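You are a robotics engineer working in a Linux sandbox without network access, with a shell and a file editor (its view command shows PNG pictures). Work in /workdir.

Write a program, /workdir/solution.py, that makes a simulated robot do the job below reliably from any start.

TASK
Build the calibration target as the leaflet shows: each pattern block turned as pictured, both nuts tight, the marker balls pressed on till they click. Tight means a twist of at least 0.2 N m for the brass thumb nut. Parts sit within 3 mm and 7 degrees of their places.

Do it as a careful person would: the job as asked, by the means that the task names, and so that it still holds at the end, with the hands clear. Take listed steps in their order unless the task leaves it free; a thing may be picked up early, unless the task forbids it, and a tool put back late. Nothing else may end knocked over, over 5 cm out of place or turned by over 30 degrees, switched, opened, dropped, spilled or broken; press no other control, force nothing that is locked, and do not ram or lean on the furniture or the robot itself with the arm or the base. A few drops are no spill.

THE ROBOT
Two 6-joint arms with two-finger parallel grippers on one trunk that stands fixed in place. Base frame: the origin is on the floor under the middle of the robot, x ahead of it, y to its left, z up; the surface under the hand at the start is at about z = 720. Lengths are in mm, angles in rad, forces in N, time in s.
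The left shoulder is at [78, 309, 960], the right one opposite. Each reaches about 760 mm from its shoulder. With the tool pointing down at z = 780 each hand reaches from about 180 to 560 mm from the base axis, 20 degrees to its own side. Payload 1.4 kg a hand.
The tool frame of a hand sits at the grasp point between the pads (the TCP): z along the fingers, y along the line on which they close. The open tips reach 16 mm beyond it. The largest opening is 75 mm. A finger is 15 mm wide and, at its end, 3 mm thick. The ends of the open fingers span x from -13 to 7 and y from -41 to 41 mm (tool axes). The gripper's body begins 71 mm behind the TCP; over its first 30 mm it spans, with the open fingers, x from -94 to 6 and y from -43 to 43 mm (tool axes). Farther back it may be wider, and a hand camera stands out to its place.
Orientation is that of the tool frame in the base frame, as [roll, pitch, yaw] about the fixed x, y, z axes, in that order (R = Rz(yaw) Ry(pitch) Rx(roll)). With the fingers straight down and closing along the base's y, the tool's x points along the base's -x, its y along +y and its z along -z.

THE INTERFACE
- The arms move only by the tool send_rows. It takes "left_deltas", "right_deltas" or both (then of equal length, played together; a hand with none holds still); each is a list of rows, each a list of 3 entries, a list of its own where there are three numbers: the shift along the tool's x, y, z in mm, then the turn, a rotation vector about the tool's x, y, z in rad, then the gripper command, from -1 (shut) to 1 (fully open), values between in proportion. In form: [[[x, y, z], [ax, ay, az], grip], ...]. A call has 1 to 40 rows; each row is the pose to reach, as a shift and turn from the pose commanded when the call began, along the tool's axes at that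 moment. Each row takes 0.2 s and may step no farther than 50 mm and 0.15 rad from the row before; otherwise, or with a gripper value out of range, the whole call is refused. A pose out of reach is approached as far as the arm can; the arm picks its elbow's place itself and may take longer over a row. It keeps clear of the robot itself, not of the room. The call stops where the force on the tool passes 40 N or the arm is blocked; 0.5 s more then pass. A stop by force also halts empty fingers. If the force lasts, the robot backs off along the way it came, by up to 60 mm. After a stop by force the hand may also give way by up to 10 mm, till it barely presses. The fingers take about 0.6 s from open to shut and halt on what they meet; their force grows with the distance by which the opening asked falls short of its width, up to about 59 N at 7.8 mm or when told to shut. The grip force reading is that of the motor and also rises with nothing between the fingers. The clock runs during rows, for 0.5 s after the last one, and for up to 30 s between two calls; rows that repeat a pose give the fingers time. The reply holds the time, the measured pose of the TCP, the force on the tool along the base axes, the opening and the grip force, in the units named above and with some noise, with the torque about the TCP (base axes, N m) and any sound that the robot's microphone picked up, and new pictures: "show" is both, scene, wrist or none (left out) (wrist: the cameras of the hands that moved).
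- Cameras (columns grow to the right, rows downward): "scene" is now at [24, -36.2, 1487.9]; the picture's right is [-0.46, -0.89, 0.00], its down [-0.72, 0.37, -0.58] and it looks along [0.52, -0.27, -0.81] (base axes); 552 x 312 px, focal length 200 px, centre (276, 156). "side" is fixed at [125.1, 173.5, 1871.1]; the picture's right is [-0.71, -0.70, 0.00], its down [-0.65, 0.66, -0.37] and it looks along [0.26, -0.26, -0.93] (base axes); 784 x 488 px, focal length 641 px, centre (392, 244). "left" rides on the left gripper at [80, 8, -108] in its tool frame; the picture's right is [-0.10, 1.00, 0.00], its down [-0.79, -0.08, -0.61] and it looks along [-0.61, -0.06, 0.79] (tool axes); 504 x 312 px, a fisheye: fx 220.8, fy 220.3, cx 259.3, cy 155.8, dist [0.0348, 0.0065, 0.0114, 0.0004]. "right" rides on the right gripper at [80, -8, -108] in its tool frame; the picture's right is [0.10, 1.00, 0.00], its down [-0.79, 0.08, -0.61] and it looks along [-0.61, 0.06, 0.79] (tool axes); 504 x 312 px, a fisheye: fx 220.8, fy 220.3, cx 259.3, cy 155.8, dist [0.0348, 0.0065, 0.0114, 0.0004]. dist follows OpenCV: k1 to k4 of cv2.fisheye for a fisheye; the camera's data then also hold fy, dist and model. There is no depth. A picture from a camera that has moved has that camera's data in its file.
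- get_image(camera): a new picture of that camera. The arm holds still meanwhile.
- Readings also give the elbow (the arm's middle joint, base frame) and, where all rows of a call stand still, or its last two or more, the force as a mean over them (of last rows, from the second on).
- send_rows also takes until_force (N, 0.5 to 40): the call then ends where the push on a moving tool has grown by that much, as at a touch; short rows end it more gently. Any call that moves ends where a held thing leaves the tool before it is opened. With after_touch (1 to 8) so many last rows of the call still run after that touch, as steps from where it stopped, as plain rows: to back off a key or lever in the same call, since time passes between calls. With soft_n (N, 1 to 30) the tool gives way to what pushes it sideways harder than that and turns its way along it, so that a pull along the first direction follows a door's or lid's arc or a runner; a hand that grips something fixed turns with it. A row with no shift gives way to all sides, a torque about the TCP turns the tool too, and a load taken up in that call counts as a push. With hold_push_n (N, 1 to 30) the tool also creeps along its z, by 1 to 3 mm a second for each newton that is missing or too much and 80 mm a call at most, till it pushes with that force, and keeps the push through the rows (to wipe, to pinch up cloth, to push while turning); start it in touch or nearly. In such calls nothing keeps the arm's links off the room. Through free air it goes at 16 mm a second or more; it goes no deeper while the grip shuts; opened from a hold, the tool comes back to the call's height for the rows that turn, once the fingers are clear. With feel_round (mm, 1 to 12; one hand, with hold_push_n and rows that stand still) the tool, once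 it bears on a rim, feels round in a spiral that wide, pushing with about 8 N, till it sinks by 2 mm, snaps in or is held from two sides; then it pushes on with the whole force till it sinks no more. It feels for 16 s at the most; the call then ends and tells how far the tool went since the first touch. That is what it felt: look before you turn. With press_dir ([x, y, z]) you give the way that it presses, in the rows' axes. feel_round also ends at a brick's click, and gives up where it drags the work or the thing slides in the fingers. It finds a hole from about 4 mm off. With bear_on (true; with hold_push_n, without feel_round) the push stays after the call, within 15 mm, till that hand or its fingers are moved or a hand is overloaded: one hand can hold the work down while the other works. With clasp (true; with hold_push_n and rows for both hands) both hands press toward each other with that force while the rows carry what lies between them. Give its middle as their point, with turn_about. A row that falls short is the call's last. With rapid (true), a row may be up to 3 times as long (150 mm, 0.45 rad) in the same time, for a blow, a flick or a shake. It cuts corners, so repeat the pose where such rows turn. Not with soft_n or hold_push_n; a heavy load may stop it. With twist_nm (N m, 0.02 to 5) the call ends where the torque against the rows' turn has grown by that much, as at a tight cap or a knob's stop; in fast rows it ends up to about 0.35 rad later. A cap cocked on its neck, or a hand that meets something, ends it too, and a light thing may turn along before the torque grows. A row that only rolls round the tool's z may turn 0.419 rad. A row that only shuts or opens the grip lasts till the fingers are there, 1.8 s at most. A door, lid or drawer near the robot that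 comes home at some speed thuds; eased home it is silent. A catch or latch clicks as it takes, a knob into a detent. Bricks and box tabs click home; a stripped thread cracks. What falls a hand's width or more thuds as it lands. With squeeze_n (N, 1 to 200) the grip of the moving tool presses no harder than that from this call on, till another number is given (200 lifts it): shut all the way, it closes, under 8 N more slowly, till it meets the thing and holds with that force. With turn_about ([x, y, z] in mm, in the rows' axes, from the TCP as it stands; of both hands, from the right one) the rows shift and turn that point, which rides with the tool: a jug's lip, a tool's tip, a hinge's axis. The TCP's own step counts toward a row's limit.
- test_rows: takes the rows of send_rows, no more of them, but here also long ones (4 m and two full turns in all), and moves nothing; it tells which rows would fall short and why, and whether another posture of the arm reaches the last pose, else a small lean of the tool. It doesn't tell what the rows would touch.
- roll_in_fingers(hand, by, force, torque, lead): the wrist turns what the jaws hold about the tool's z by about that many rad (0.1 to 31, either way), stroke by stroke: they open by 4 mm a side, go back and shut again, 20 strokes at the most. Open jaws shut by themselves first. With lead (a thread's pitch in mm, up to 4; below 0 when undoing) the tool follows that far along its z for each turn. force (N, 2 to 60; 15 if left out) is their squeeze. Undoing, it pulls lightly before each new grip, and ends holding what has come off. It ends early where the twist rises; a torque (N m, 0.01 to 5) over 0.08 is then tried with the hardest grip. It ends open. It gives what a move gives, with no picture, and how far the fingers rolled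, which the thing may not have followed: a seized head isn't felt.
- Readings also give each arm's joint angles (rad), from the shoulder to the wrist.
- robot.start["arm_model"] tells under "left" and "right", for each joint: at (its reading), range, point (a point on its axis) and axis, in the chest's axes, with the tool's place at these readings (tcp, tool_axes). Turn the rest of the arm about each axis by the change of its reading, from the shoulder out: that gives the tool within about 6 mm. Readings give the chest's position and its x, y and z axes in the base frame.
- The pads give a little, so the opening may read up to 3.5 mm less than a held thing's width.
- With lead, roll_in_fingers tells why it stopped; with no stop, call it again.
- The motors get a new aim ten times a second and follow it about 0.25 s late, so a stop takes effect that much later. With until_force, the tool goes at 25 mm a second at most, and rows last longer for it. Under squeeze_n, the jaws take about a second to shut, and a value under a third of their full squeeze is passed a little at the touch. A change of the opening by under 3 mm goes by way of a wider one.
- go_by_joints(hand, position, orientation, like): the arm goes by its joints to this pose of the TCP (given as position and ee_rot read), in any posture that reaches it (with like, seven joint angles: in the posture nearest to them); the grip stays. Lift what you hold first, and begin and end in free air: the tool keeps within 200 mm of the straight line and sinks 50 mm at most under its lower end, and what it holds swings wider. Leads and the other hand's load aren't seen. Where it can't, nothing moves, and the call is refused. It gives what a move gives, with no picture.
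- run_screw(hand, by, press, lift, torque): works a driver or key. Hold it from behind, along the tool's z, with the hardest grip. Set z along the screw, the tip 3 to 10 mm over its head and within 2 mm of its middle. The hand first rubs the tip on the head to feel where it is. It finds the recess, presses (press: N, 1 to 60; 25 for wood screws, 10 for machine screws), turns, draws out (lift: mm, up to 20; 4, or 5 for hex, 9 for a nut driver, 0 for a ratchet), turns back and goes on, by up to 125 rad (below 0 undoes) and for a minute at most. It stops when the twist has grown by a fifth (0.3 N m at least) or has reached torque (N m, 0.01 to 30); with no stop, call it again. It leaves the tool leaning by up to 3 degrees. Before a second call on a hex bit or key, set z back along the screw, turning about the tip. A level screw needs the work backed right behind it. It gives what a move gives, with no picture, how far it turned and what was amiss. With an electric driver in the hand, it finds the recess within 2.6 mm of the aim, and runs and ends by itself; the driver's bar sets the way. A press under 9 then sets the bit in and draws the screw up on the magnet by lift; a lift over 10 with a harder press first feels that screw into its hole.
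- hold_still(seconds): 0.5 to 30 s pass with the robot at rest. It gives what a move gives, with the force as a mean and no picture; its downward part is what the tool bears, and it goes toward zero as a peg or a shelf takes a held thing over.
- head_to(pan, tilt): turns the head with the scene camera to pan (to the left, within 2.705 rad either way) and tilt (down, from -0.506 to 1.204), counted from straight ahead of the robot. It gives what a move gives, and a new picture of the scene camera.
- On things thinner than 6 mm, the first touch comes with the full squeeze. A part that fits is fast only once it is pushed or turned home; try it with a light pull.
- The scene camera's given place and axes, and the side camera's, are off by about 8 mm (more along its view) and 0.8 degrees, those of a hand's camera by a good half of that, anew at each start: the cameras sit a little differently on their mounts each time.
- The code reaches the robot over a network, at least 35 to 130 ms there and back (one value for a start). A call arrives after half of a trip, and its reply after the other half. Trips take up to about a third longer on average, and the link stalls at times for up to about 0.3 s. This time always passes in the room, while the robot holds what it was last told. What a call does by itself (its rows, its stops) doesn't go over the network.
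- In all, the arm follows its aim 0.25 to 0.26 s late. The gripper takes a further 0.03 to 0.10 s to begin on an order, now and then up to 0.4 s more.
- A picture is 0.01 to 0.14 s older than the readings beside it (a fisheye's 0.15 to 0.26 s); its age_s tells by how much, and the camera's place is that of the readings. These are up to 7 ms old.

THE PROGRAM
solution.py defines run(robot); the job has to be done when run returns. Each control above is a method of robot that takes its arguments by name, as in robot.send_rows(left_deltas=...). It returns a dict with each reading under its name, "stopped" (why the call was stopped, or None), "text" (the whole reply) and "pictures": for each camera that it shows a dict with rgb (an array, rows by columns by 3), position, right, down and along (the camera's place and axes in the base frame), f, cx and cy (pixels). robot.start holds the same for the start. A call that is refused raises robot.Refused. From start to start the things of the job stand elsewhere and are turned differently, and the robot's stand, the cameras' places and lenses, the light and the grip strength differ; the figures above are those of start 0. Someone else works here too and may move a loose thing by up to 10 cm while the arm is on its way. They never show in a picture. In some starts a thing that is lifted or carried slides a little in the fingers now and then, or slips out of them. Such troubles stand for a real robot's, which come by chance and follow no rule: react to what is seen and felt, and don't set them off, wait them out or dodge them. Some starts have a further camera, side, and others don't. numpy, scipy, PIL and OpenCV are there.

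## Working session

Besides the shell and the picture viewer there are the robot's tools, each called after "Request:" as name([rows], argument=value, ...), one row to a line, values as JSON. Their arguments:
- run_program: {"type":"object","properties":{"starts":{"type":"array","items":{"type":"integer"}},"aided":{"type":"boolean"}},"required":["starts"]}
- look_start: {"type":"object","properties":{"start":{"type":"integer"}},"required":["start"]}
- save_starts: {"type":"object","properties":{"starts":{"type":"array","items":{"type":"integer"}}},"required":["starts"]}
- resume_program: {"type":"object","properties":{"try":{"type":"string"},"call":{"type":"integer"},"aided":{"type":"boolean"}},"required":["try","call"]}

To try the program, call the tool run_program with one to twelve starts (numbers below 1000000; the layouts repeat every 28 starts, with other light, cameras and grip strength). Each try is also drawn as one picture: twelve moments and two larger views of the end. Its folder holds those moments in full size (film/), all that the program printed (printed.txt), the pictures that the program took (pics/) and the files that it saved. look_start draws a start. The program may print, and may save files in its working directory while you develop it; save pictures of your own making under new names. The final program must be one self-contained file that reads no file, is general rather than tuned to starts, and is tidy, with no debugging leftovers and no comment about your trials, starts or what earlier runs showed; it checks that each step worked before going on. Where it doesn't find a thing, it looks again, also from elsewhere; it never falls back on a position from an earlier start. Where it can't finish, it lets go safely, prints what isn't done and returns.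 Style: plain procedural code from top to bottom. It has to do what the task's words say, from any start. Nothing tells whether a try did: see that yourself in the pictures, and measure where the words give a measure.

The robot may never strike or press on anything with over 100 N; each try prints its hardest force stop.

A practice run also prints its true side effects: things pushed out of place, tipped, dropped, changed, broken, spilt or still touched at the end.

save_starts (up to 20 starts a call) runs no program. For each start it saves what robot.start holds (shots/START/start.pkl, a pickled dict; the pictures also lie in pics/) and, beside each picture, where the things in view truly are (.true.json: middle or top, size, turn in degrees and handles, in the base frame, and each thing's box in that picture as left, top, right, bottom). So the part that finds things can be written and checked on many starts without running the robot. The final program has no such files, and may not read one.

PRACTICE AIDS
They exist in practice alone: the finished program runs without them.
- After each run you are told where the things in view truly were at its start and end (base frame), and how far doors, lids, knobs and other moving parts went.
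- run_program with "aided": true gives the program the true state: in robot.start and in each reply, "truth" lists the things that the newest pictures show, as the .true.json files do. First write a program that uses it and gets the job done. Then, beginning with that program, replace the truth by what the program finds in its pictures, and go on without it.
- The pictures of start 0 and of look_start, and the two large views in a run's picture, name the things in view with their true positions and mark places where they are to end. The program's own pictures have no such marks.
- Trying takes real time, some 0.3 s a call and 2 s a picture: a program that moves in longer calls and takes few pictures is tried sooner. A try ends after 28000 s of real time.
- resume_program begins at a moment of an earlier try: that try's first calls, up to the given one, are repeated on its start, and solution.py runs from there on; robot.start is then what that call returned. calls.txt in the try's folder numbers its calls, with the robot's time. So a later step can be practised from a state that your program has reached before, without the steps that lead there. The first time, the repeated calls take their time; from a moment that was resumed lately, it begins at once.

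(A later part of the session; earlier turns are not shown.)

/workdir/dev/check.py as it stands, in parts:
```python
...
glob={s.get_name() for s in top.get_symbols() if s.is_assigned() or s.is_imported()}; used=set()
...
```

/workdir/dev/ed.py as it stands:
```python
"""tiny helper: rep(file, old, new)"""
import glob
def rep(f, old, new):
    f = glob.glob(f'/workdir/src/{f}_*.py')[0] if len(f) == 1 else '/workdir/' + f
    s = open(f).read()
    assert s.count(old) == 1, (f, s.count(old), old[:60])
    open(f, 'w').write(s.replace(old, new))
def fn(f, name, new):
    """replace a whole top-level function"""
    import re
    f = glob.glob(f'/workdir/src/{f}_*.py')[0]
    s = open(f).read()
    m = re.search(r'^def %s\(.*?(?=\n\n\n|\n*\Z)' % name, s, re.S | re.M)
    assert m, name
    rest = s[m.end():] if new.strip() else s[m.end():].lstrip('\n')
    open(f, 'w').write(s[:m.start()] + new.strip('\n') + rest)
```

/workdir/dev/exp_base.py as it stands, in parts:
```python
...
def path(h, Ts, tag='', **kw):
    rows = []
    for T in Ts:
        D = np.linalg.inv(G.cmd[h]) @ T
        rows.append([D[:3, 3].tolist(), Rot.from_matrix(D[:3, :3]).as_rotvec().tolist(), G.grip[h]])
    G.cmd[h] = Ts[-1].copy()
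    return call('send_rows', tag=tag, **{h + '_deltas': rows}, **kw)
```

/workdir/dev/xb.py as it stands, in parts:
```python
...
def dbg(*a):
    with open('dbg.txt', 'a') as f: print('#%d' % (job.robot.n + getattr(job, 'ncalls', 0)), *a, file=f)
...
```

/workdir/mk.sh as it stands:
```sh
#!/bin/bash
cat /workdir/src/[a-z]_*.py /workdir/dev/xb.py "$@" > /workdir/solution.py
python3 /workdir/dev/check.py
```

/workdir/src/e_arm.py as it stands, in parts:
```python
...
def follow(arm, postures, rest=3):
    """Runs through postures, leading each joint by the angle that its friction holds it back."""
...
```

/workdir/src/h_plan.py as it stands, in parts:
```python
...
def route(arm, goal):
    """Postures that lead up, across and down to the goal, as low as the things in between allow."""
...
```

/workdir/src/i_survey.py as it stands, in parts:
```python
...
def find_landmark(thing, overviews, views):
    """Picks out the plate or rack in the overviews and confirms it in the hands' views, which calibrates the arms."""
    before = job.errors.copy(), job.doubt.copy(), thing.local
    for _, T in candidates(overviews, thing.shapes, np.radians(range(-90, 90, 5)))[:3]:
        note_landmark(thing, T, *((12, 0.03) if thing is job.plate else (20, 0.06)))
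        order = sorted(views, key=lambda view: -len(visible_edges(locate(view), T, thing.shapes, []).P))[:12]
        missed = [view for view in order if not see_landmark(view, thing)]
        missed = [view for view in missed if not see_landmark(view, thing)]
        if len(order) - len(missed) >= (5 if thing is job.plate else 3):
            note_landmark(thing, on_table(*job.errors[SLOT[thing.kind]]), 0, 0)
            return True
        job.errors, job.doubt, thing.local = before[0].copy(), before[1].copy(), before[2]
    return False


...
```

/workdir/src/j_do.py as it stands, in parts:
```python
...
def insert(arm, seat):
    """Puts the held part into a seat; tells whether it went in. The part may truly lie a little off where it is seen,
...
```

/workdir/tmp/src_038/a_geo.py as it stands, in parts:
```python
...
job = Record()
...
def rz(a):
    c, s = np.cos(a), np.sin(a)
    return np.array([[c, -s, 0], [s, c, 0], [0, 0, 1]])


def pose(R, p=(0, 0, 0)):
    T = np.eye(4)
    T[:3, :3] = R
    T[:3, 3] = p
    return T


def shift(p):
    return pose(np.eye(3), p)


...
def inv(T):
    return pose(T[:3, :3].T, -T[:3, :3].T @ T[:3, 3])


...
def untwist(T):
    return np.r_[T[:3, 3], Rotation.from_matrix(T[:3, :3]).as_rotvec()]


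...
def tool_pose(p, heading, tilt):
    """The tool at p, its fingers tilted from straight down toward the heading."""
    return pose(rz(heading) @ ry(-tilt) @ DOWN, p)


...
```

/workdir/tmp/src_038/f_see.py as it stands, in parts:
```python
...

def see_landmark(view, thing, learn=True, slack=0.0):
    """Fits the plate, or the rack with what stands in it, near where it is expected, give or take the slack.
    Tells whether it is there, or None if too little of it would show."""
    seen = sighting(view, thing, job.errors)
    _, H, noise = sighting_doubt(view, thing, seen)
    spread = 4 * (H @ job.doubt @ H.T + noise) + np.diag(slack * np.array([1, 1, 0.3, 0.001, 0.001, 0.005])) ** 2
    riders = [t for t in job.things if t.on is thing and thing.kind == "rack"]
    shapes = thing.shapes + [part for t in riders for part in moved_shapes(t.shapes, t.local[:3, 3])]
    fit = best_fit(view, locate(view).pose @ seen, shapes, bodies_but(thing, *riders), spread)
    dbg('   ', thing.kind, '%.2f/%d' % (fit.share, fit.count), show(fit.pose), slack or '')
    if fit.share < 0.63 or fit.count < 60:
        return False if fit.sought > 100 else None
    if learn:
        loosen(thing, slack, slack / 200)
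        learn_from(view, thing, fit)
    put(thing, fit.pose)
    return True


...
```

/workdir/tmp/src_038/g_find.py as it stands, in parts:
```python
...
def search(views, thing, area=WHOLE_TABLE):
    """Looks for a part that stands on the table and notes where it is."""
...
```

```bash
cd /workdir && grep -n "  plate\|  rack" runs/040_start243/dbg.txt | head -62 | sed 's/  */ /g; s/\[ /[/; s/^[0-9]*://' | awk '{printf "%s %s %s %s %s %s %s | ", $1,$2,$3,$4,$5,$6,$9; if (NR%3==0) print ""}'; echo; grep "search" runs/040_start243/dbg.txt | head -12 | sed 's/  */ /g' | cut -c1-90
```

```text
#36 plate 0.64/408 [645.3 -131.4 731.1 -3.4] | #36 plate 0.97/527 [643.9 -100.1 719. 1.9] | #36 plate 0.67/327 [628.6 -123. 716. -1.6] | 
#36 plate 0.39/178 [631. -123.5 717.2 -0.8] | #36 plate 0.99/433 [624.7 -125.6 721.3 -1.4] | #36 plate 1.00/419 [620.9 -124.7 722. -1.8] | 
#36 plate 0.47/169 [628. -126.7 722.2 -0.9] | #36 plate 0.57/186 [622.6 -124.3 719. -1. | #36 plate 0.47/147 [636. -129.6 714.6 -1. | 
#36 plate 0.99/227 [631. -119.6 710.4 -1.4] | #36 plate 0.99/160 [622.7 -124.2 722.2 -2.9] | #36 plate 0.96/65 [618.7 -121.9 714.5 -2.7] | 
#36 plate 0.39/177 [632.8 -127.2 717.9 -2. | #36 plate 0.46/169 [627.3 -130.7 723.8 -2.4] | #36 plate 0.58/186 [619.6 -125.1 718.7 -2.3] | 
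#36 plate 0.29/108 [621. -118.4 726.8 -2.2] | #36 rack 0.89/224 [469. 220.8 718.7 -21.8] | #36 rack 0.90/164 [469.9 217.2 720.9 -21.8] | 
#36 rack 0.10/22 [472.3 213.6 717.8 -21.7] | #36 rack 0.82/174 [468.3 221.2 720.4 -21.5] | #36 rack 0.65/122 [469. 219.9 719.8 -21.6] | 
#36 rack 0.83/159 [467.5 221.1 720.7 -21.8] | #36 rack 0.94/151 [467.4 221. 719.7 -21.6] | #36 rack 0.61/91 [462.2 235.3 723.2 -22. | 
#36 rack 0.67/82 [475.5 216.1 709.6 -20.9] | #36 rack 0.04/4 [467.2 221.3 719.9 -21.4] | #36 rack 0.67/42 [458.6 224.4 720.2 -21.2] | 
#36 rack 1.00/12 [466.4 230.1 729.5 -21.1] | #36 rack 0.09/19 [468.1 216. 717.9 -21.4] | #36 rack 0.61/90 [457.2 236. 726.3 -21.7] | 
#36 rack 0.04/4 [467.2 221.3 719.9 -21.4] | #36 rack 0.67/42 [458.6 224.4 720.2 -21.2] | #36 rack 1.00/12 [466.4 230.1 729.5 -21.1] | 
#60 plate 0.43/112 [628.6 -121.3 719.4 -1.5] | #60 plate 0.97/222 [635.7 -83. 715. -1.9] | #62 plate 0.99/158 [634. -83.4 718.2 -1.4] | 
#64 plate 0.98/47 [632.6 -84.7 719. -1.8] | #66 plate 0.97/28 [632.7 -85.2 719.2 -1.9] | #72 plate 0.60/37 [639.5 -91.9 723.6 -2.5] | 
#75 plate 0.98/106 [631.4 -87.3 721.7 -2. | #80 plate 0.91/32 [634.3 -87.9 721.2 -2.2] | #83 rack 0.95/685 [467.9 217.7 720.7 -21.7] | 
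#83 plate 0.48/84 [621.7 -79.8 720.6 -2.6] | #83 plate 0.48/84 [621.9 -80.4 720.8 -3.1] | #85 rack 0.97/622 [467.7 217.6 720.8 -21.7] | 
#85 plate 0.00/0 [633.8 -85.6 720. -1.9] | #87 rack 0.95/524 [468.5 219.1 720.3 -21.5] | #87 plate 0.00/0 [633.8 -85.6 720. -1.9] | 
#89 rack 0.96/541 [468.4 219.4 720.1 -21.5] | #89 plate 0.00/0 [633.8 -85.6 720. -1.9] | #92 rack 1.00/12 [468.5 218.2 719.9 -21.6] | 
#97 rack 1.00/24 [469. 219. 720.1 -21.7] | #100 plate 0.98/174 [631.2 -86.8 722.1 -1.8] | #102 plate 0.87/27 [632.3 -85.2 719.7 -1.6] | 
#104 plate 0.00/0 [632.9 -85.7 720. -1.7] | #106 plate 0.00/0 [632.9 -85.7 720. -1.7] | #108 plate 1.00/6 [632.9 -86. 720. -1.8] | 
#111 rack 0.03/2 [469.3 219. 720. -21.5] | #111 plate 0.87/356 [615.4 -85.5 720.8 -2.3] | #116 rack 0.00/0 [468.4 219.1 720. -21.3] | 
#116 plate 0.88/309 [617.5 -86.3 720.1 -1.8] | #119 rack 0.95/279 [468. 218.7 718.6 -21.4] | 
#36 search bar white [0.2] [400.1 36.1 720. 0. 0. 82.8]
#36 search block green [0.27] [ 481.1 -230. 720. 0. 0. 33.5]
#36 search block orange [0.13] [ 468.7 -330.1 720. -0. -0. -164.2]
#36 search block purple [0.14] [ 582.8 -351.4 720. 0. 0. 71.8]
#36 search block yellow [0.23] [ 388.5 -353.2 720. -0. -0. -105.8]
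#36 search block white [] []
#36 search level lime [] []
#36 search nut brass [0.3] [ 695.4 -312.5 720. 0. 0. 0. ]
#36 search nut brass [] []
#58 search block white [] []
#58 search level lime [] []
#58 search nut brass [] []
```

```bash
cd /workdir && export OMP_NUM_THREADS=1 OPENBLAS_NUM_THREADS=1; python3 - <<'E'
import sys; sys.path.insert(0,'dev')
from ed import *
rep('f','def see_landmark(view, thing, learn=True, slack=0.0):','def see_landmark(view, thing, learn=True, slack=0.0, least=0.63):')
rep('f','if fit.share < 0.63 or','if fit.share < least or')
rep('i','''confirms it in the hands' views, which calibrates the arms."""''','''confirms it in the hands' views, which calibrates the arms.
    The clearest matches come first, as a row of pockets also matches one pocket off."""''')
rep('i','''        missed = [view for view in order if not see_landmark(view, thing)]
        missed = [view for view in missed if not see_landmark(view, thing)]
''','''        missed = order
        for least in (0.88, 0.8, 0.72, 0.63):
            missed = [view for view in missed if not see_landmark(view, thing, least=least)]
''')
E
cat dev/surv.py | head -20
python3 - <<'E'
import glob,re,numpy as np
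S=[]
for f in sorted(glob.glob('/workdir/runs/0[34]*/dbg.txt')):
    s=[]
    for l in open(f):
        if ' rack' in l: break
        m=re.search(r'plate ([\d.]+)/(\d+)',l)
        if m and int(m[2])>40: s.append(float(m[1]))
    if len(s)>8 and l.startswith('#3'): S.append(np.sort(s[:12])[[0,2,5]])
S=np.array(S); print(len(S)); print(np.sort(S,0)[:8].T)
E
cat > dev/x21.py <<'E'

def build():
    import re
    arm = job.arms['right']
    for y, hd, tilt, roll, op in [(-220, 180, t, r, o) for t in (.5, .9, 1.1) for r, o in ((90, 16), (-90, 16), (90, 50))] + [(-100, h, t, 0, 40) for h, t in ((180, .85), (150, .85), (150, .6), (120, .85), (0, -.55), (0, -.75), (90, 0))] + [(-100, 150, .8, 45, 0), (-100, 150, .8, -45, 0), (-100, 150, .85, 0, 0)]:
        def at(x): return tool_pose([x, y, 735], np.radians(hd), tilt) @ pose(rz(np.radians(roll))) @ shift([0, np.sign(roll) * (op / 2 + 2.5), -16])
        arm.opening = op; T0 = shift(Z * 110) @ at(340); follow(arm, route(arm, T0))
        rows = []
        for x in range(300, 140, -4):
            v = untwist(inv(arm.command) @ at(x)); rows.append([v[:3].tolist(), v[3:].tolist(), op / 37.5 - 1])
        try: t = job.robot.robot.test_rows(right_deltas=rows)['text']
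        except Exception as e: t = str(e)
        m = re.search(r"row (\d+): the arm would meet", t)
        print(hd, tilt, roll, op, 'x', m and 304 - 4 * int(m[1]), '' if m else t[:130].replace('\n', ' '))
E
./mk.sh dev/x21.py > /dev/null
```

```text
exec(open('dev/lib.py').read())
def survey_views(run):
    state.__defaults__[0].clear(); state(run,40); L=state.__defaults__[0][run]
    n0=[k for k in range(30,90) if L[k]['name']=='get_image' and L[k]['state']['span']][0]; state(run,n0); put(job.plate,job.first_plate)
    vs=[]
    for k in range(1,n0):
        e=L[k]
        if 'left_position' in e['r']: take_readings(e['r'])
        if e['name']=='get_image':
            arm=job.arms[e['kw']['camera']]; v=make_view(e['r']['pictures'][arm.name]); v.arm,v.joints,v.gap=arm,arm.joints,arm.gap; vs.append(locate(v))
    return vs[:16]
ALL=['33_%d'%s for s in range(200,212)]+['35_%d'%s for s in (212,213,214,215,216,217,218,220)]+['30_135']+['36_%d'%s for s in range(221,228)]
49
[[0.39 0.6  0.61 0.81 0.82 0.84 0.84 0.85]
 [0.47 0.82 0.87 0.87 0.89 0.9  0.91 0.92]
 [0.67 0.94 0.94 0.94 0.94 0.95 0.95 0.95]]
```

Request:
run_program(starts=[0])

```text
start 0: the program crashed; ended at 146 s after 48 calls; force stops 0; side effects: none; picture: runs/041_start0/film.png
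truly, at the start (base frame, mm): green pattern block middle [347.0, -465.0, 732.0], turned 56.0 degrees; white pattern block middle [650.0, -399.0, 732.0], turned 141.0 degrees; orange pattern block middle [371.0, -94.0, 732.0], turned -137.0 degrees; purple pattern block middle [461.0, -332.0, 732.0], turned -144.0 degrees; yellow pattern block middle [353.0, -226.0, 732.0], turned 154.0 degrees; striped scale bar middle [311.0, 26.0, 727.0], turned 96.0 degrees; round bubble level middle [518.0, -382.0, 729.0], turned 163.0 degrees; blue marker post middle [594.0, 195.0, 773.0], turned -2.0 degrees; red marker post middle [597.0, 301.0, 761.0], turned -2.0 degrees; black marker post middle [590.0, 89.0, 786.0], turned -2.0 degrees; red marker post middle [596.0, 248.0, 761.0], turned -2.0 degrees; blue marker post middle [592.0, 142.0, 773.0], turned -2.0 degrees; brass thumb nut middle [348.0, -158.0, 728.0], turned -36.0 degrees; brass thumb nut middle [561.0, -293.0, 728.0], turned -4.0 degrees; marker ball middle [534.0, 303.0, 744.0], turned -2.0 degrees; marker ball middle [532.0, 250.0, 744.0], turned -2.0 degrees
truly, at the end (base frame, mm): green pattern block middle [347.0, -465.0, 732.0], turned 56.0 degrees; white pattern block middle [650.0, -399.0, 732.0], turned 141.0 degrees; orange pattern block middle [371.0, -94.0, 732.0], turned -137.0 degrees; purple pattern block middle [461.0, -332.0, 732.0], turned -144.0 degrees; yellow pattern block middle [353.0, -226.0, 732.0], turned 154.0 degrees; striped scale bar middle [311.0, 26.0, 727.0], turned 96.0 degrees; round bubble level middle [518.0, -382.0, 729.0], turned 163.0 degrees; blue marker post middle [594.0, 195.0, 773.0], turned -2.0 degrees; red marker post middle [597.0, 301.0, 761.0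], turned -2.0 degrees; black marker post middle [590.0, 89.0, 786.0], turned -2.0 degrees; red marker post middle [596.0, 248.0, 761.0], turned -2.0 degrees; blue marker post middle [592.0, 142.0, 773.0], turned -2.0 degrees; brass thumb nut middle [348.0, -158.0, 728.0], turned -36.0 degrees; brass thumb nut middle [561.0, -293.0, 728.0], turned -4.0 degrees; marker ball middle [534.0, 303.0, 744.0], turned -2.0 degrees; marker ball middle [532.0, 250.0, 744.0], turned -2.0 degrees
180 0.5 90 16 x 168 
180 0.5 -90 16 x 168 
180 0.5 90 50 x 200 
180 0.9 90 16 x 144 
180 0.9 -90 16 x 144 
180 0.9 90 50 x 180 
180 1.1 90 16 x None right hand would fall short: row 1, 2, 3, 4, 5, 6, 7, 8, 9, 10, 11, 12, 13, 14 (row 1: joint 4 at its end (1 is at the shoulder); 
180 1.1 -90 16 x None right hand would fall short: row 1, 2, 3, 4, 5, 6, 7, 8, 9, 10 (row 1: joint 4 at its end (1 is at the shoulder); short by 109.0 m
180 1.1 90 50 x None right hand would fall short: row 1, 2, 3, 4, 5, 6, 7, 8, 9, 10, 11, 12, 13, 14, 33, 34, 35, 36, 37, 38, 39, 40 (row 1: joint 4 at 
180 0.85 0 40 x None right hand would fall short: row 1, 2, 3, 4, 5, 6, 7, 8, 9, 10, 11, 12, 13, 14, 15, 16, 17, 18, 19, 20, 21, 22, 23, 24, 25, 26, 27
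150 0.85 0 40 x None right hand would fall short: row 1, 2, 3, 4, 5, 6, 7, 8, 9, 10, 11, 12, 13, 14, 15, 16, 17, 18, 19, 20, 21, 22, 23, 24, 25, 26, 27
150 0.6 0 40 x None right hand would fall short: row 1, 2, 3, 4, 5, 6, 7, 8, 9, 10, 11, 12, 13, 14, 15, 16, 23, 24, 25, 26, 27, 28, 29, 30, 31, 32, 33
120 0.85 0 40 x 204 
0 -0.55 0 40 x None every row is in reach
0 -0.75 0 40 x None every row is in reach
90 0 0 40 x 204 
150 0.8 45 0 x 148 
150 0.8 -45 0 x None right hand would fall short: row 1, 2, 3, 4, 5, 6, 7, 8, 9, 10, 11, 12, 13, 14, 15, 16, 17, 18, 19, 20, 21, 22, 23, 24, 25, 26, 27
150 0.85 0 0 x None right hand would fall short: row 1, 2, 3, 4, 5, 6, 7, 8, 9, 10, 11, 12, 13, 14, 15, 16, 17, 18, 19, 20, 21, 22, 23, 24, 25, 26, 27
Traceback (most recent call last):
  File "solution.py", line 2255, in run
    dbg('END', job.reply['clock'], 'cpu', round(time.process_time()), show(place_of(job.plate)))
                                                                                    ^^^^^^^^^
AttributeError: 'types.SimpleNamespace' object has no attribute 'plate'
```

```bash
cd /workdir && cp tmp/clean_038.py solution.py && wc -l solution.py && diff -ru tmp/src_038 src
```

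```text
2182 solution.py
diff -ru tmp/src_038/e_arm.py src/e_arm.py
--- tmp/src_038/e_arm.py	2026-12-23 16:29:52.589069810 +0000
+++ src/e_arm.py	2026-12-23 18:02:12.676491016 +0000
@@ -4,7 +4,7 @@
                 "right": [79.47, -8.01, -106.97, -0.5337, -0.4834, 1.4151]}
 ARM_ERRORS = [0.015, 0.02, 0.03, 0.05, 0.05, 0.05, 0.02, 0.02, 0.03, 2, 2, 2, 0.01, 0.01, 0.01]
 SLOT = {"left": slice(0, 15), "right": slice(15, 30), "plate": slice(30, 33), "rack": slice(33, 36)}
-ARM_BOARD = box("black", 0, 0, 850, 895, 360, 850)
+ARM_BOARD = [(np.eye(4), [box("black", 0, 0, 850, 895, 360, 850)])]
 JOINT_PLAY = np.array([0.004, 0.001, 0.001, 0.002, 0.003, 0.003])
 JOINT_LAG = np.array([0.004, 0.011, 0.006, 0.005, 0.0055, 0.005])
 JOINT_STIFFNESS = np.array([80e3, 80e3, 80e3, 10e3, 10e3, 10e3])
@@ -57,7 +57,7 @@
 
 
 def set_up(robot):
-    job.robot, job.things, job.keep_off = robot, [], [(np.eye(4), [ARM_BOARD])]
+    job.robot, job.things, job.keep_off = robot, [], []
     job.seats, job.astray, job.mishaps, job.sounds, job.pulls = [], [], [], "", 0
     job.errors, job.doubt = np.zeros(36), np.diag(np.r_[ARM_ERRORS, ARM_ERRORS, np.zeros(6)] ** 2)
     job.arms = {hand: Record(name=hand, on=None, mount=twist(CAMERA_MOUNT[hand]), opening=75.0,
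diff -ru tmp/src_038/f_see.py src/f_see.py
--- tmp/src_038/f_see.py	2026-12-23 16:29:52.589224567 +0000
+++ src/f_see.py	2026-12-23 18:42:48.647026014 +0000
@@ -66,7 +66,7 @@
                key=lambda fit: fit.count * fit.share)
 
 
-def see_landmark(view, thing, learn=True, slack=0.0):
+def see_landmark(view, thing, learn=True, slack=0.0, least=0.63):
     """Fits the plate, or the rack with what stands in it, near where it is expected, give or take the slack.
     Tells whether it is there, or None if too little of it would show."""
     seen = sighting(view, thing, job.errors)
@@ -76,7 +76,7 @@
     shapes = thing.shapes + [part for t in riders for part in moved_shapes(t.shapes, t.local[:3, 3])]
     fit = best_fit(view, locate(view).pose @ seen, shapes, bodies_but(thing, *riders), spread)
     dbg('   ', thing.kind, '%.2f/%d' % (fit.share, fit.count), show(fit.pose), slack or '')
-    if fit.share < 0.63 or fit.count < 60:
+    if fit.share < least or fit.count < 60:
         return False if fit.sought > 100 else None
     if learn:
         loosen(thing, slack, slack / 200)
diff -ru tmp/src_038/h_plan.py src/h_plan.py
--- tmp/src_038/h_plan.py	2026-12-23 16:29:52.589140638 +0000
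+++ src/h_plan.py	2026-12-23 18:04:15.196982564 +0000
@@ -54,7 +54,7 @@
 
 def route(arm, goal):
     """Postures that lead up, across and down to the goal, as low as the things in between allow."""
-    start, heights = arm.local, np.maximum(relief(bodies_but(arm.load), 18), TABLE + 14)
+    start, heights = arm.local, np.maximum(relief(bodies_but(arm.load) + ARM_BOARD, 18), TABLE + 14)
     points = np.r_[finger_cloud(max(arm.gap, arm.opening)), HAND_CLOUD]
     if arm.load:
         points = np.r_[points, apply(arm.load.local, cloud(arm.load.shapes, 12))]
@@ -135,8 +135,8 @@
     return 0.004 / room ** 2 + 0.15 / bend ** 3 if room > 0.055 and bend > 0.3 and abs(q[4]) < 1.25 else np.inf
 
 
-def surroundings(*left_out):
-    return {margin: relief(bodies_but(*left_out), margin) for margin in (2, 7, 15)}
+def surroundings(*left_out, overhead=ARM_BOARD):
+    return {margin: relief(bodies_but(*left_out) + overhead, margin) for margin in (2, 7, 15)}
 
 
 def crowding(around, T, opening):
@@ -311,25 +311,30 @@
 
 
 def plan_rake(thing):
-    """How a hand that lies on its side can draw a far part nearer, with its lower fingertip on the part's far edge."""
-    T, around, best = place_of(thing), surroundings(thing), IMPOSSIBLE
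-    corners = apply(T, corners_of(thing.shapes))
+    """How a hand that lies on its side can draw a part nearer, or out from under the board that carries the arms,
+    with its lower fingertip on the part's far edge."""
+    T, around, best = place_of(thing), surroundings(thing, overhead=[]), IMPOSSIBLE
+    corners, board = apply(T, corners_of(thing.shapes)), relief(ARM_BOARD, 3)
     middle, top = (corners.min(0) + corners.max(0)) / 2, corners[:, 2].max()
     walls = ConvexHull(corners[:, :2] - middle[:2]).equations
     for arm, turn in product(job.arms.values(), np.linspace(-0.75, 0.75, 11)):
-        heading = bearing(arm.name, middle) + turn
+        heading, opening = (bearing(arm.name, middle) + turn, 50.0) if middle[0] > 260 else (np.pi + turn, 16.0)
         out = rz(heading) @ X
         extent = 1 / (walls[:, :2] @ out[:2] / -walls[:, 2]).max()
         lane = [headroom(around[2 if far < 40 else 7], shift(-out * far) @ T, thing.footprint) > -4
-                and middle[0] - out[0] * far > 260 for far in range(10, 121, 10)]
+                and middle[0] - out[0] * far > min(middle[0], 260) for far in range(10, 121, 10)]
         way = -out * 10 * (lane + [False]).index(False)
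         for side, tilt, overlap in product((-1, 1), (0.9, 1.0, 1.1, 1.2), (12, 6, 0)) if norm(way) >= 30 else []:
             tool = tool_pose([*(middle + out * (extent + overlap))[:2], top], heading, tilt) \
-                @ pose(rz(side * np.pi / 2)) @ shift([0, side * 27.5, -16])
-            cost = sum(strain(arm, P) + crowding(around, P, 50) for P in (tool, shift(way) @ tool))
+                @ pose(rz(side * np.pi / 2)) @ shift([0, side * (opening / 2 + 2.5), -16])
+            hand = apply(tool, np.r_[finger_cloud(opening), HAND_CLOUD])
+            if clearances(board, np.r_[hand[hand[:, 2] > TABLE + 90], hand + way]).min() < 0:
+                continue
+            cost = sum(strain(arm, P) + crowding(around, P, opening) for P in (tool, shift(way) @ tool))
+            cost += min(strain(arm, shift(way + Z * 50) @ tool), 1.5) / 2
             cost += extent / 10 + tilt + turn ** 2 - overlap / 8 - norm(way) / 30
             if cost < best.cost:
-                best = Record(cost=cost, arm=arm, grip=inv(T) @ tool, way=way)
+                best = Record(cost=cost, arm=arm, grip=inv(T) @ tool, way=way, opening=opening)
     return best
 
 
diff -ru tmp/src_038/i_survey.py src/i_survey.py
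--- tmp/src_038/i_survey.py	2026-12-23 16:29:52.589101513 +0000
+++ src/i_survey.py	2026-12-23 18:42:48.650527131 +0000
@@ -24,13 +24,15 @@
 
 
 def find_landmark(thing, overviews, views):
-    """Picks out the plate or rack in the overviews and confirms it in the hands' views, which calibrates the arms."""
+    """Picks out the plate or rack in the overviews and confirms it in the hands' views, which calibrates the arms.
+    The clearest matches come first, as a row of pockets also matches one pocket off."""
     before = job.errors.copy(), job.doubt.copy(), thing.local
     for _, T in candidates(overviews, thing.shapes, np.radians(range(-90, 90, 5)))[:3]:
         note_landmark(thing, T, *((12, 0.03) if thing is job.plate else (20, 0.06)))
         order = sorted(views, key=lambda view: -len(visible_edges(locate(view), T, thing.shapes, []).P))[:12]
-        missed = [view for view in order if not see_landmark(view, thing)]
-        missed = [view for view in missed if not see_landmark(view, thing)]
+        missed = order
+        for least in (0.88, 0.8, 0.72, 0.63):
+            missed = [view for view in missed if not see_landmark(view, thing, least=least)]
         if len(order) - len(missed) >= (5 if thing is job.plate else 3):
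             note_landmark(thing, on_table(*job.errors[SLOT[thing.kind]]), 0, 0)
             return True
@@ -100,7 +102,7 @@
 def close_views(p):
     """Slanting views of a place from nearby and from several sides."""
     arm = min(job.arms.values(), key=lambda arm: reach_of(arm.name, shift(p)))
-    arm.opening, heights, views = 75.0, relief(bodies_but(), 18), []
+    arm.opening, heights, views = 75.0, relief(bodies_but() + ARM_BOARD, 18), []
     for turn in (-1.3, 0, 1.3):
         tools = [tool_pose([*p[:2], TABLE + 20], bearing(arm.name, p) + turn * share, tilt)
                  @ shift(-arm.mount[:3, 3] - ry(-0.38) @ Z * distance)
diff -ru tmp/src_038/j_do.py src/j_do.py
--- tmp/src_038/j_do.py	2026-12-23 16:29:52.589174577 +0000
+++ src/j_do.py	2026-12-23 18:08:40.934103720 +0000
@@ -381,24 +381,27 @@
 
 
 def rake(thing, plan):
-    """Draws a part over the table to where it can be gripped."""
+    """Draws a part over the table to where it can be gripped. The hand comes and leaves over the end of that way."""
     arm, turned = plan.arm, place_of(thing)[:3, :3]
-    arm.opening = 50.0
+    arm.opening, entry = plan.opening, shift(plan.way + Z * 50) @ place_of(thing) @ plan.grip
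     dbg('RAKE', thing.kind, arm.name, plan.cost, show(place_of(thing)), plan.way, joints_for(arm, place_of(thing) @ plan.grip))
-    travel(arm, shift(Z * 50) @ place_of(thing) @ plan.grip)
-    for up in (22, 8):
-        tool = pose(turned, see_waiting(look_round(arm), thing)[:3, 3]) @ plan.grip
-        dbg('rake at', show(inv(tool) @ arm.local))
-        glide(arm, shift(Z * up) @ tool, 4)
-    before, n = place_of(thing), int(norm(plan.way) / 4)
-    force = plan.way / norm(plan.way) - 2.5 * Z
-    send(arm, [pulled(arm, tool, force * share) for share in eased(8)] + [pulled(arm, tool, force)] * 2)
-    dbg('rake on', (arm.local - tool)[:3, 3], look(arm) and 0)
-    send(arm, [pulled(arm, shift(plan.way * share) @ tool, force) for share in [*eased(n), 1, 1]])
-    dbg('rake end', (arm.local - tool)[:3, 3], look(arm) and 0)
-    ease(arm)
-    put(thing, shift(plan.way) @ before)
-    glide(arm, shift(Z * 60) @ arm.local, 5)
+    travel(arm, entry)
+    try:
+        for up in (30, 20, 8):
+            tool = pose(turned, see_waiting(look_round(arm), thing)[:3, 3]) @ plan.grip
+            dbg('rake at', show(inv(tool) @ arm.local))
+            glide(arm, shift(Z * up) @ tool, 4)
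+        before, n = place_of(thing), int(norm(plan.way) / 4)
+        force = plan.way / norm(plan.way) - 2.5 * Z
+        send(arm, [pulled(arm, tool, force * share) for share in eased(8)] + [pulled(arm, tool, force)] * 2)
+        dbg('rake on', (arm.local - tool)[:3, 3], look(arm) and 0)
+        send(arm, [pulled(arm, shift(plan.way * share) @ tool, force) for share in [*eased(n), 1, 1]])
+        dbg('rake end', (arm.local - tool)[:3, 3], look(arm) and 0)
+        ease(arm)
+        put(thing, shift(plan.way) @ before)
+        glide(arm, shift(Z * 30) @ arm.local, 5, rest=0)
+    finally:
+        glide(arm, entry, 5)
     lose(thing, True)
     if thing.upright and search([look_round(arm)], thing, square(before, 160)):
         must(norm((place_of(thing) - before)[:2, 3]) > 15, f"the {thing.kind} didn't come along")
@@ -475,7 +478,7 @@
     far = thing.upright and T[2, 3] < TABLE + 6 and min(reach_of(hand, T) for hand in SIDE) > 480
     low = thing.on is None and top_of(thing) < TABLE + 45
     raking = plan_rake(thing) if low and (move.cost == np.inf or far and move.pick.cost > 1.4) else IMPOSSIBLE
-    if raking.cost < (np.inf if move.cost == np.inf else -0.5):
+    if raking.cost < (np.inf if move.cost == np.inf else -0.4):
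         rake(thing, raking)
     elif move.cost < np.inf:
         take(thing, move)
```

```bash
cd /workdir && cat src/e_arm.py
```

```text
# ---------------------------------------------------------------- where the hands truly are

CAMERA_MOUNT = {"left": [80.2, 7.73, -107.3, -0.4965, -0.547, 1.6014],
                "right": [79.47, -8.01, -106.97, -0.5337, -0.4834, 1.4151]}
ARM_ERRORS = [0.015, 0.02, 0.03, 0.05, 0.05, 0.05, 0.02, 0.02, 0.03, 2, 2, 2, 0.01, 0.01, 0.01]
SLOT = {"left": slice(0, 15), "right": slice(15, 30), "plate": slice(30, 33), "rack": slice(33, 36)}
ARM_BOARD = [(np.eye(4), [box("black", 0, 0, 850, 895, 360, 850)])]
JOINT_PLAY = np.array([0.004, 0.001, 0.001, 0.002, 0.003, 0.003])
JOINT_LAG = np.array([0.004, 0.011, 0.006, 0.005, 0.0055, 0.005])
JOINT_STIFFNESS = np.array([80e3, 80e3, 80e3, 10e3, 10e3, 10e3])


def true_pose(hand, q, errors):
    """The tool's pose at joint readings q, given the joints' offsets, their sag and the tool's own offset."""
    e = errors[SLOT[hand]]
    wrist = np.sin(q[1] + q[2] + q[3])
    elbow = np.sin(q[1] + q[2] - FOREARM_BEND) + 0.3 * wrist
    sag = np.r_[0, e[6:9] * [(elbow + 1.6 * np.sin(q[1])) / 2, elbow, wrist], 0, 0]
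    return forward(hand, q + e[:6] + sag) @ twist(e[9:])


def joints_for(arm, T):
    """The joint readings at which the tool truly is at T."""
    goal = backward(arm.name, T)
    q = goal.copy()
    if room_to_move(goal) > 0:
        for _ in range(2):
            q += goal - backward(arm.name, true_pose(arm.name, q, job.errors))
    return q


def reachable_joints(arm, T):
    return np.clip(joints_for(arm, T), JOINT_LOW + 0.04, JOINT_HIGH - 0.04)


def place_of(thing):
    return thing.local if thing.on is None else place_of(thing.on) @ thing.local


def put(thing, T, on=None):
    """Notes that a thing is at T and moves with what it is on."""
    thing.on, thing.local = on, T if on is None else inv(place_of(on)) @ T


def take_readings(reply):
    job.reply = reply
    for arm in job.arms.values():
        R = Rotation.from_euler("xyz", reply[arm.name + "_ee_rot"]).as_matrix()
        arm.joints = backward(arm.name, pose(R, reply[arm.name + "_position"]))
        arm.local = true_pose(arm.name, arm.joints, job.errors)
        arm.gap = reply[arm.name + "_finger_gap"]


def listen(reply):
    job.sounds += str(reply.get("heard") or "")
    return reply


def set_up(robot):
    job.robot, job.things, job.keep_off = robot, [], []
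    job.seats, job.astray, job.mishaps, job.sounds, job.pulls = [], [], [], "", 0
    job.errors, job.doubt = np.zeros(36), np.diag(np.r_[ARM_ERRORS, ARM_ERRORS, np.zeros(6)] ** 2)
    job.arms = {hand: Record(name=hand, on=None, mount=twist(CAMERA_MOUNT[hand]), opening=75.0,
                             load=None, parked=False, in_step=True, lead=np.zeros(6)) for hand in SIDE}
    take_readings(robot.start)
    for arm in job.arms.values():
        arm.command = forward(arm.name, arm.joints)


# ---------------------------------------------------------------- moving

def between(A, B, share):
    turn = untwist(inv(A) @ B)
    return A @ twist(turn * share)


def relax(arm):
    """After a call that ended early, makes the measured pose the commanded one."""
    reply, arm.command = job.reply, forward(arm.name, arm.joints)
    try:
        take_readings(job.robot.go_by_joints(hand=arm.name, position=list(reply[arm.name + "_position"]),
                                             orientation=list(reply[arm.name + "_ee_rot"]),
                                             like=list(reply[arm.name + "_joint angles"])))
        arm.in_step = True
    except job.robot.Refused:
        arm.in_step = False
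    dbg('RELAX', arm.in_step, show(inv(arm.command) @ forward(arm.name, arm.joints)))


def send(arm, commands, **options):
    """Plays commanded poses as rows of a fifth of a second; too long a step is split up."""
    poses, last = [], arm.command
    for T in commands:
        step = untwist(inv(last) @ T)
        n = int(max(norm(step[:3]) / 48, norm(step[3:]) / 0.14)) + 1
        poses += [between(last, T, (k + 1) / n) for k in range(n)]
        last = T
    for first in range(0, len(poses), 40):
        steps = [untwist(inv(arm.command) @ T) for T in poses[first:first + 40]]
        rows = [[v[:3].tolist(), v[3:].tolist(), arm.opening / 37.5 - 1] for v in steps]
        take_readings(listen(job.robot.send_rows(**{arm.name + "_deltas": rows}, **options)))
        arm.command = poses[first:first + 40][-1]
        if job.reply["stopped"] or "out of reach" in job.reply["text"]:
            relax(arm)
            return False
    if not arm.in_step:
        relax(arm)
    return True


def follow(arm, postures, rest=3):
    """Runs through postures, leading each joint by the angle that its friction holds it back."""
    rows, anchor = [], arm.joints.copy()
    for q in postures:
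        moved = np.abs(q - anchor) > 0.0007
        arm.lead = np.where(moved, np.sign(q - anchor), arm.lead)
        anchor = np.where(moved, q, anchor)
        rows.append(forward(arm.name, q + arm.lead * JOINT_LAG))
    return send(arm, rows + rows[-1:] * rest)


def line(arm, A, B, step):
    """Postures for a straight move, about a step apart."""
    way = untwist(inv(A) @ B)
    n = int(max(norm(way[:3]), 300 * norm(way[3:])) / step) + 1
    return [reachable_joints(arm, between(A, B, (k + 1) / n)) for k in range(n)]


def glide(arm, T, step=10.0, rest=3):
    must(follow(arm, line(arm, arm.local, T, step), rest), f"the {arm.name} hand was stopped")


def come_down(arm, T):
    """Lowers the tool to T while it rights itself a little, so that each joint always arrives from the same side."""
    lean = twist(np.r_[0, 0, 0, rz(bearing(arm.name, T[:3, 3])) @ X * 0.04])
    above = pose((lean @ T)[:3, :3], T[:3, 3] + Z * 20)
    must(follow(arm, line(arm, arm.local, above, 6) + line(arm, above, T, 3.5)), f"the {arm.name} hand was stopped")


def give(arm, q, force):
    """By how much the command must lead the soft joints for the tool to press with a force."""
    return slopes(lambda x: true_pose(arm.name, x, job.errors)[:3, 3], q).T @ force / JOINT_STIFFNESS


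def nudge(arm, way, push=0.0):
    """A small move that keeps the command's lead over the joints, and adds so much to the push straight down."""
    T = forward(arm.name, backward(arm.name, shift(way) @ arm.command) + give(arm, arm.joints, -Z * push))
    shares = np.linspace(0, 1, int(norm((T - arm.command)[:3, 3]) / 2) + 2)[1:]
    must(send(arm, [between(arm.command, T, share) for share in shares] + [T] * 3), f"the {arm.name} hand was stopped")


def ease(arm):
    """Stops pressing."""
    send(arm, [forward(arm.name, arm.joints)])


def set_fingers(arm, opening, **options):
    arm.opening = float(np.clip(opening, 0, 75))
    send(arm, [arm.command], **options)
```

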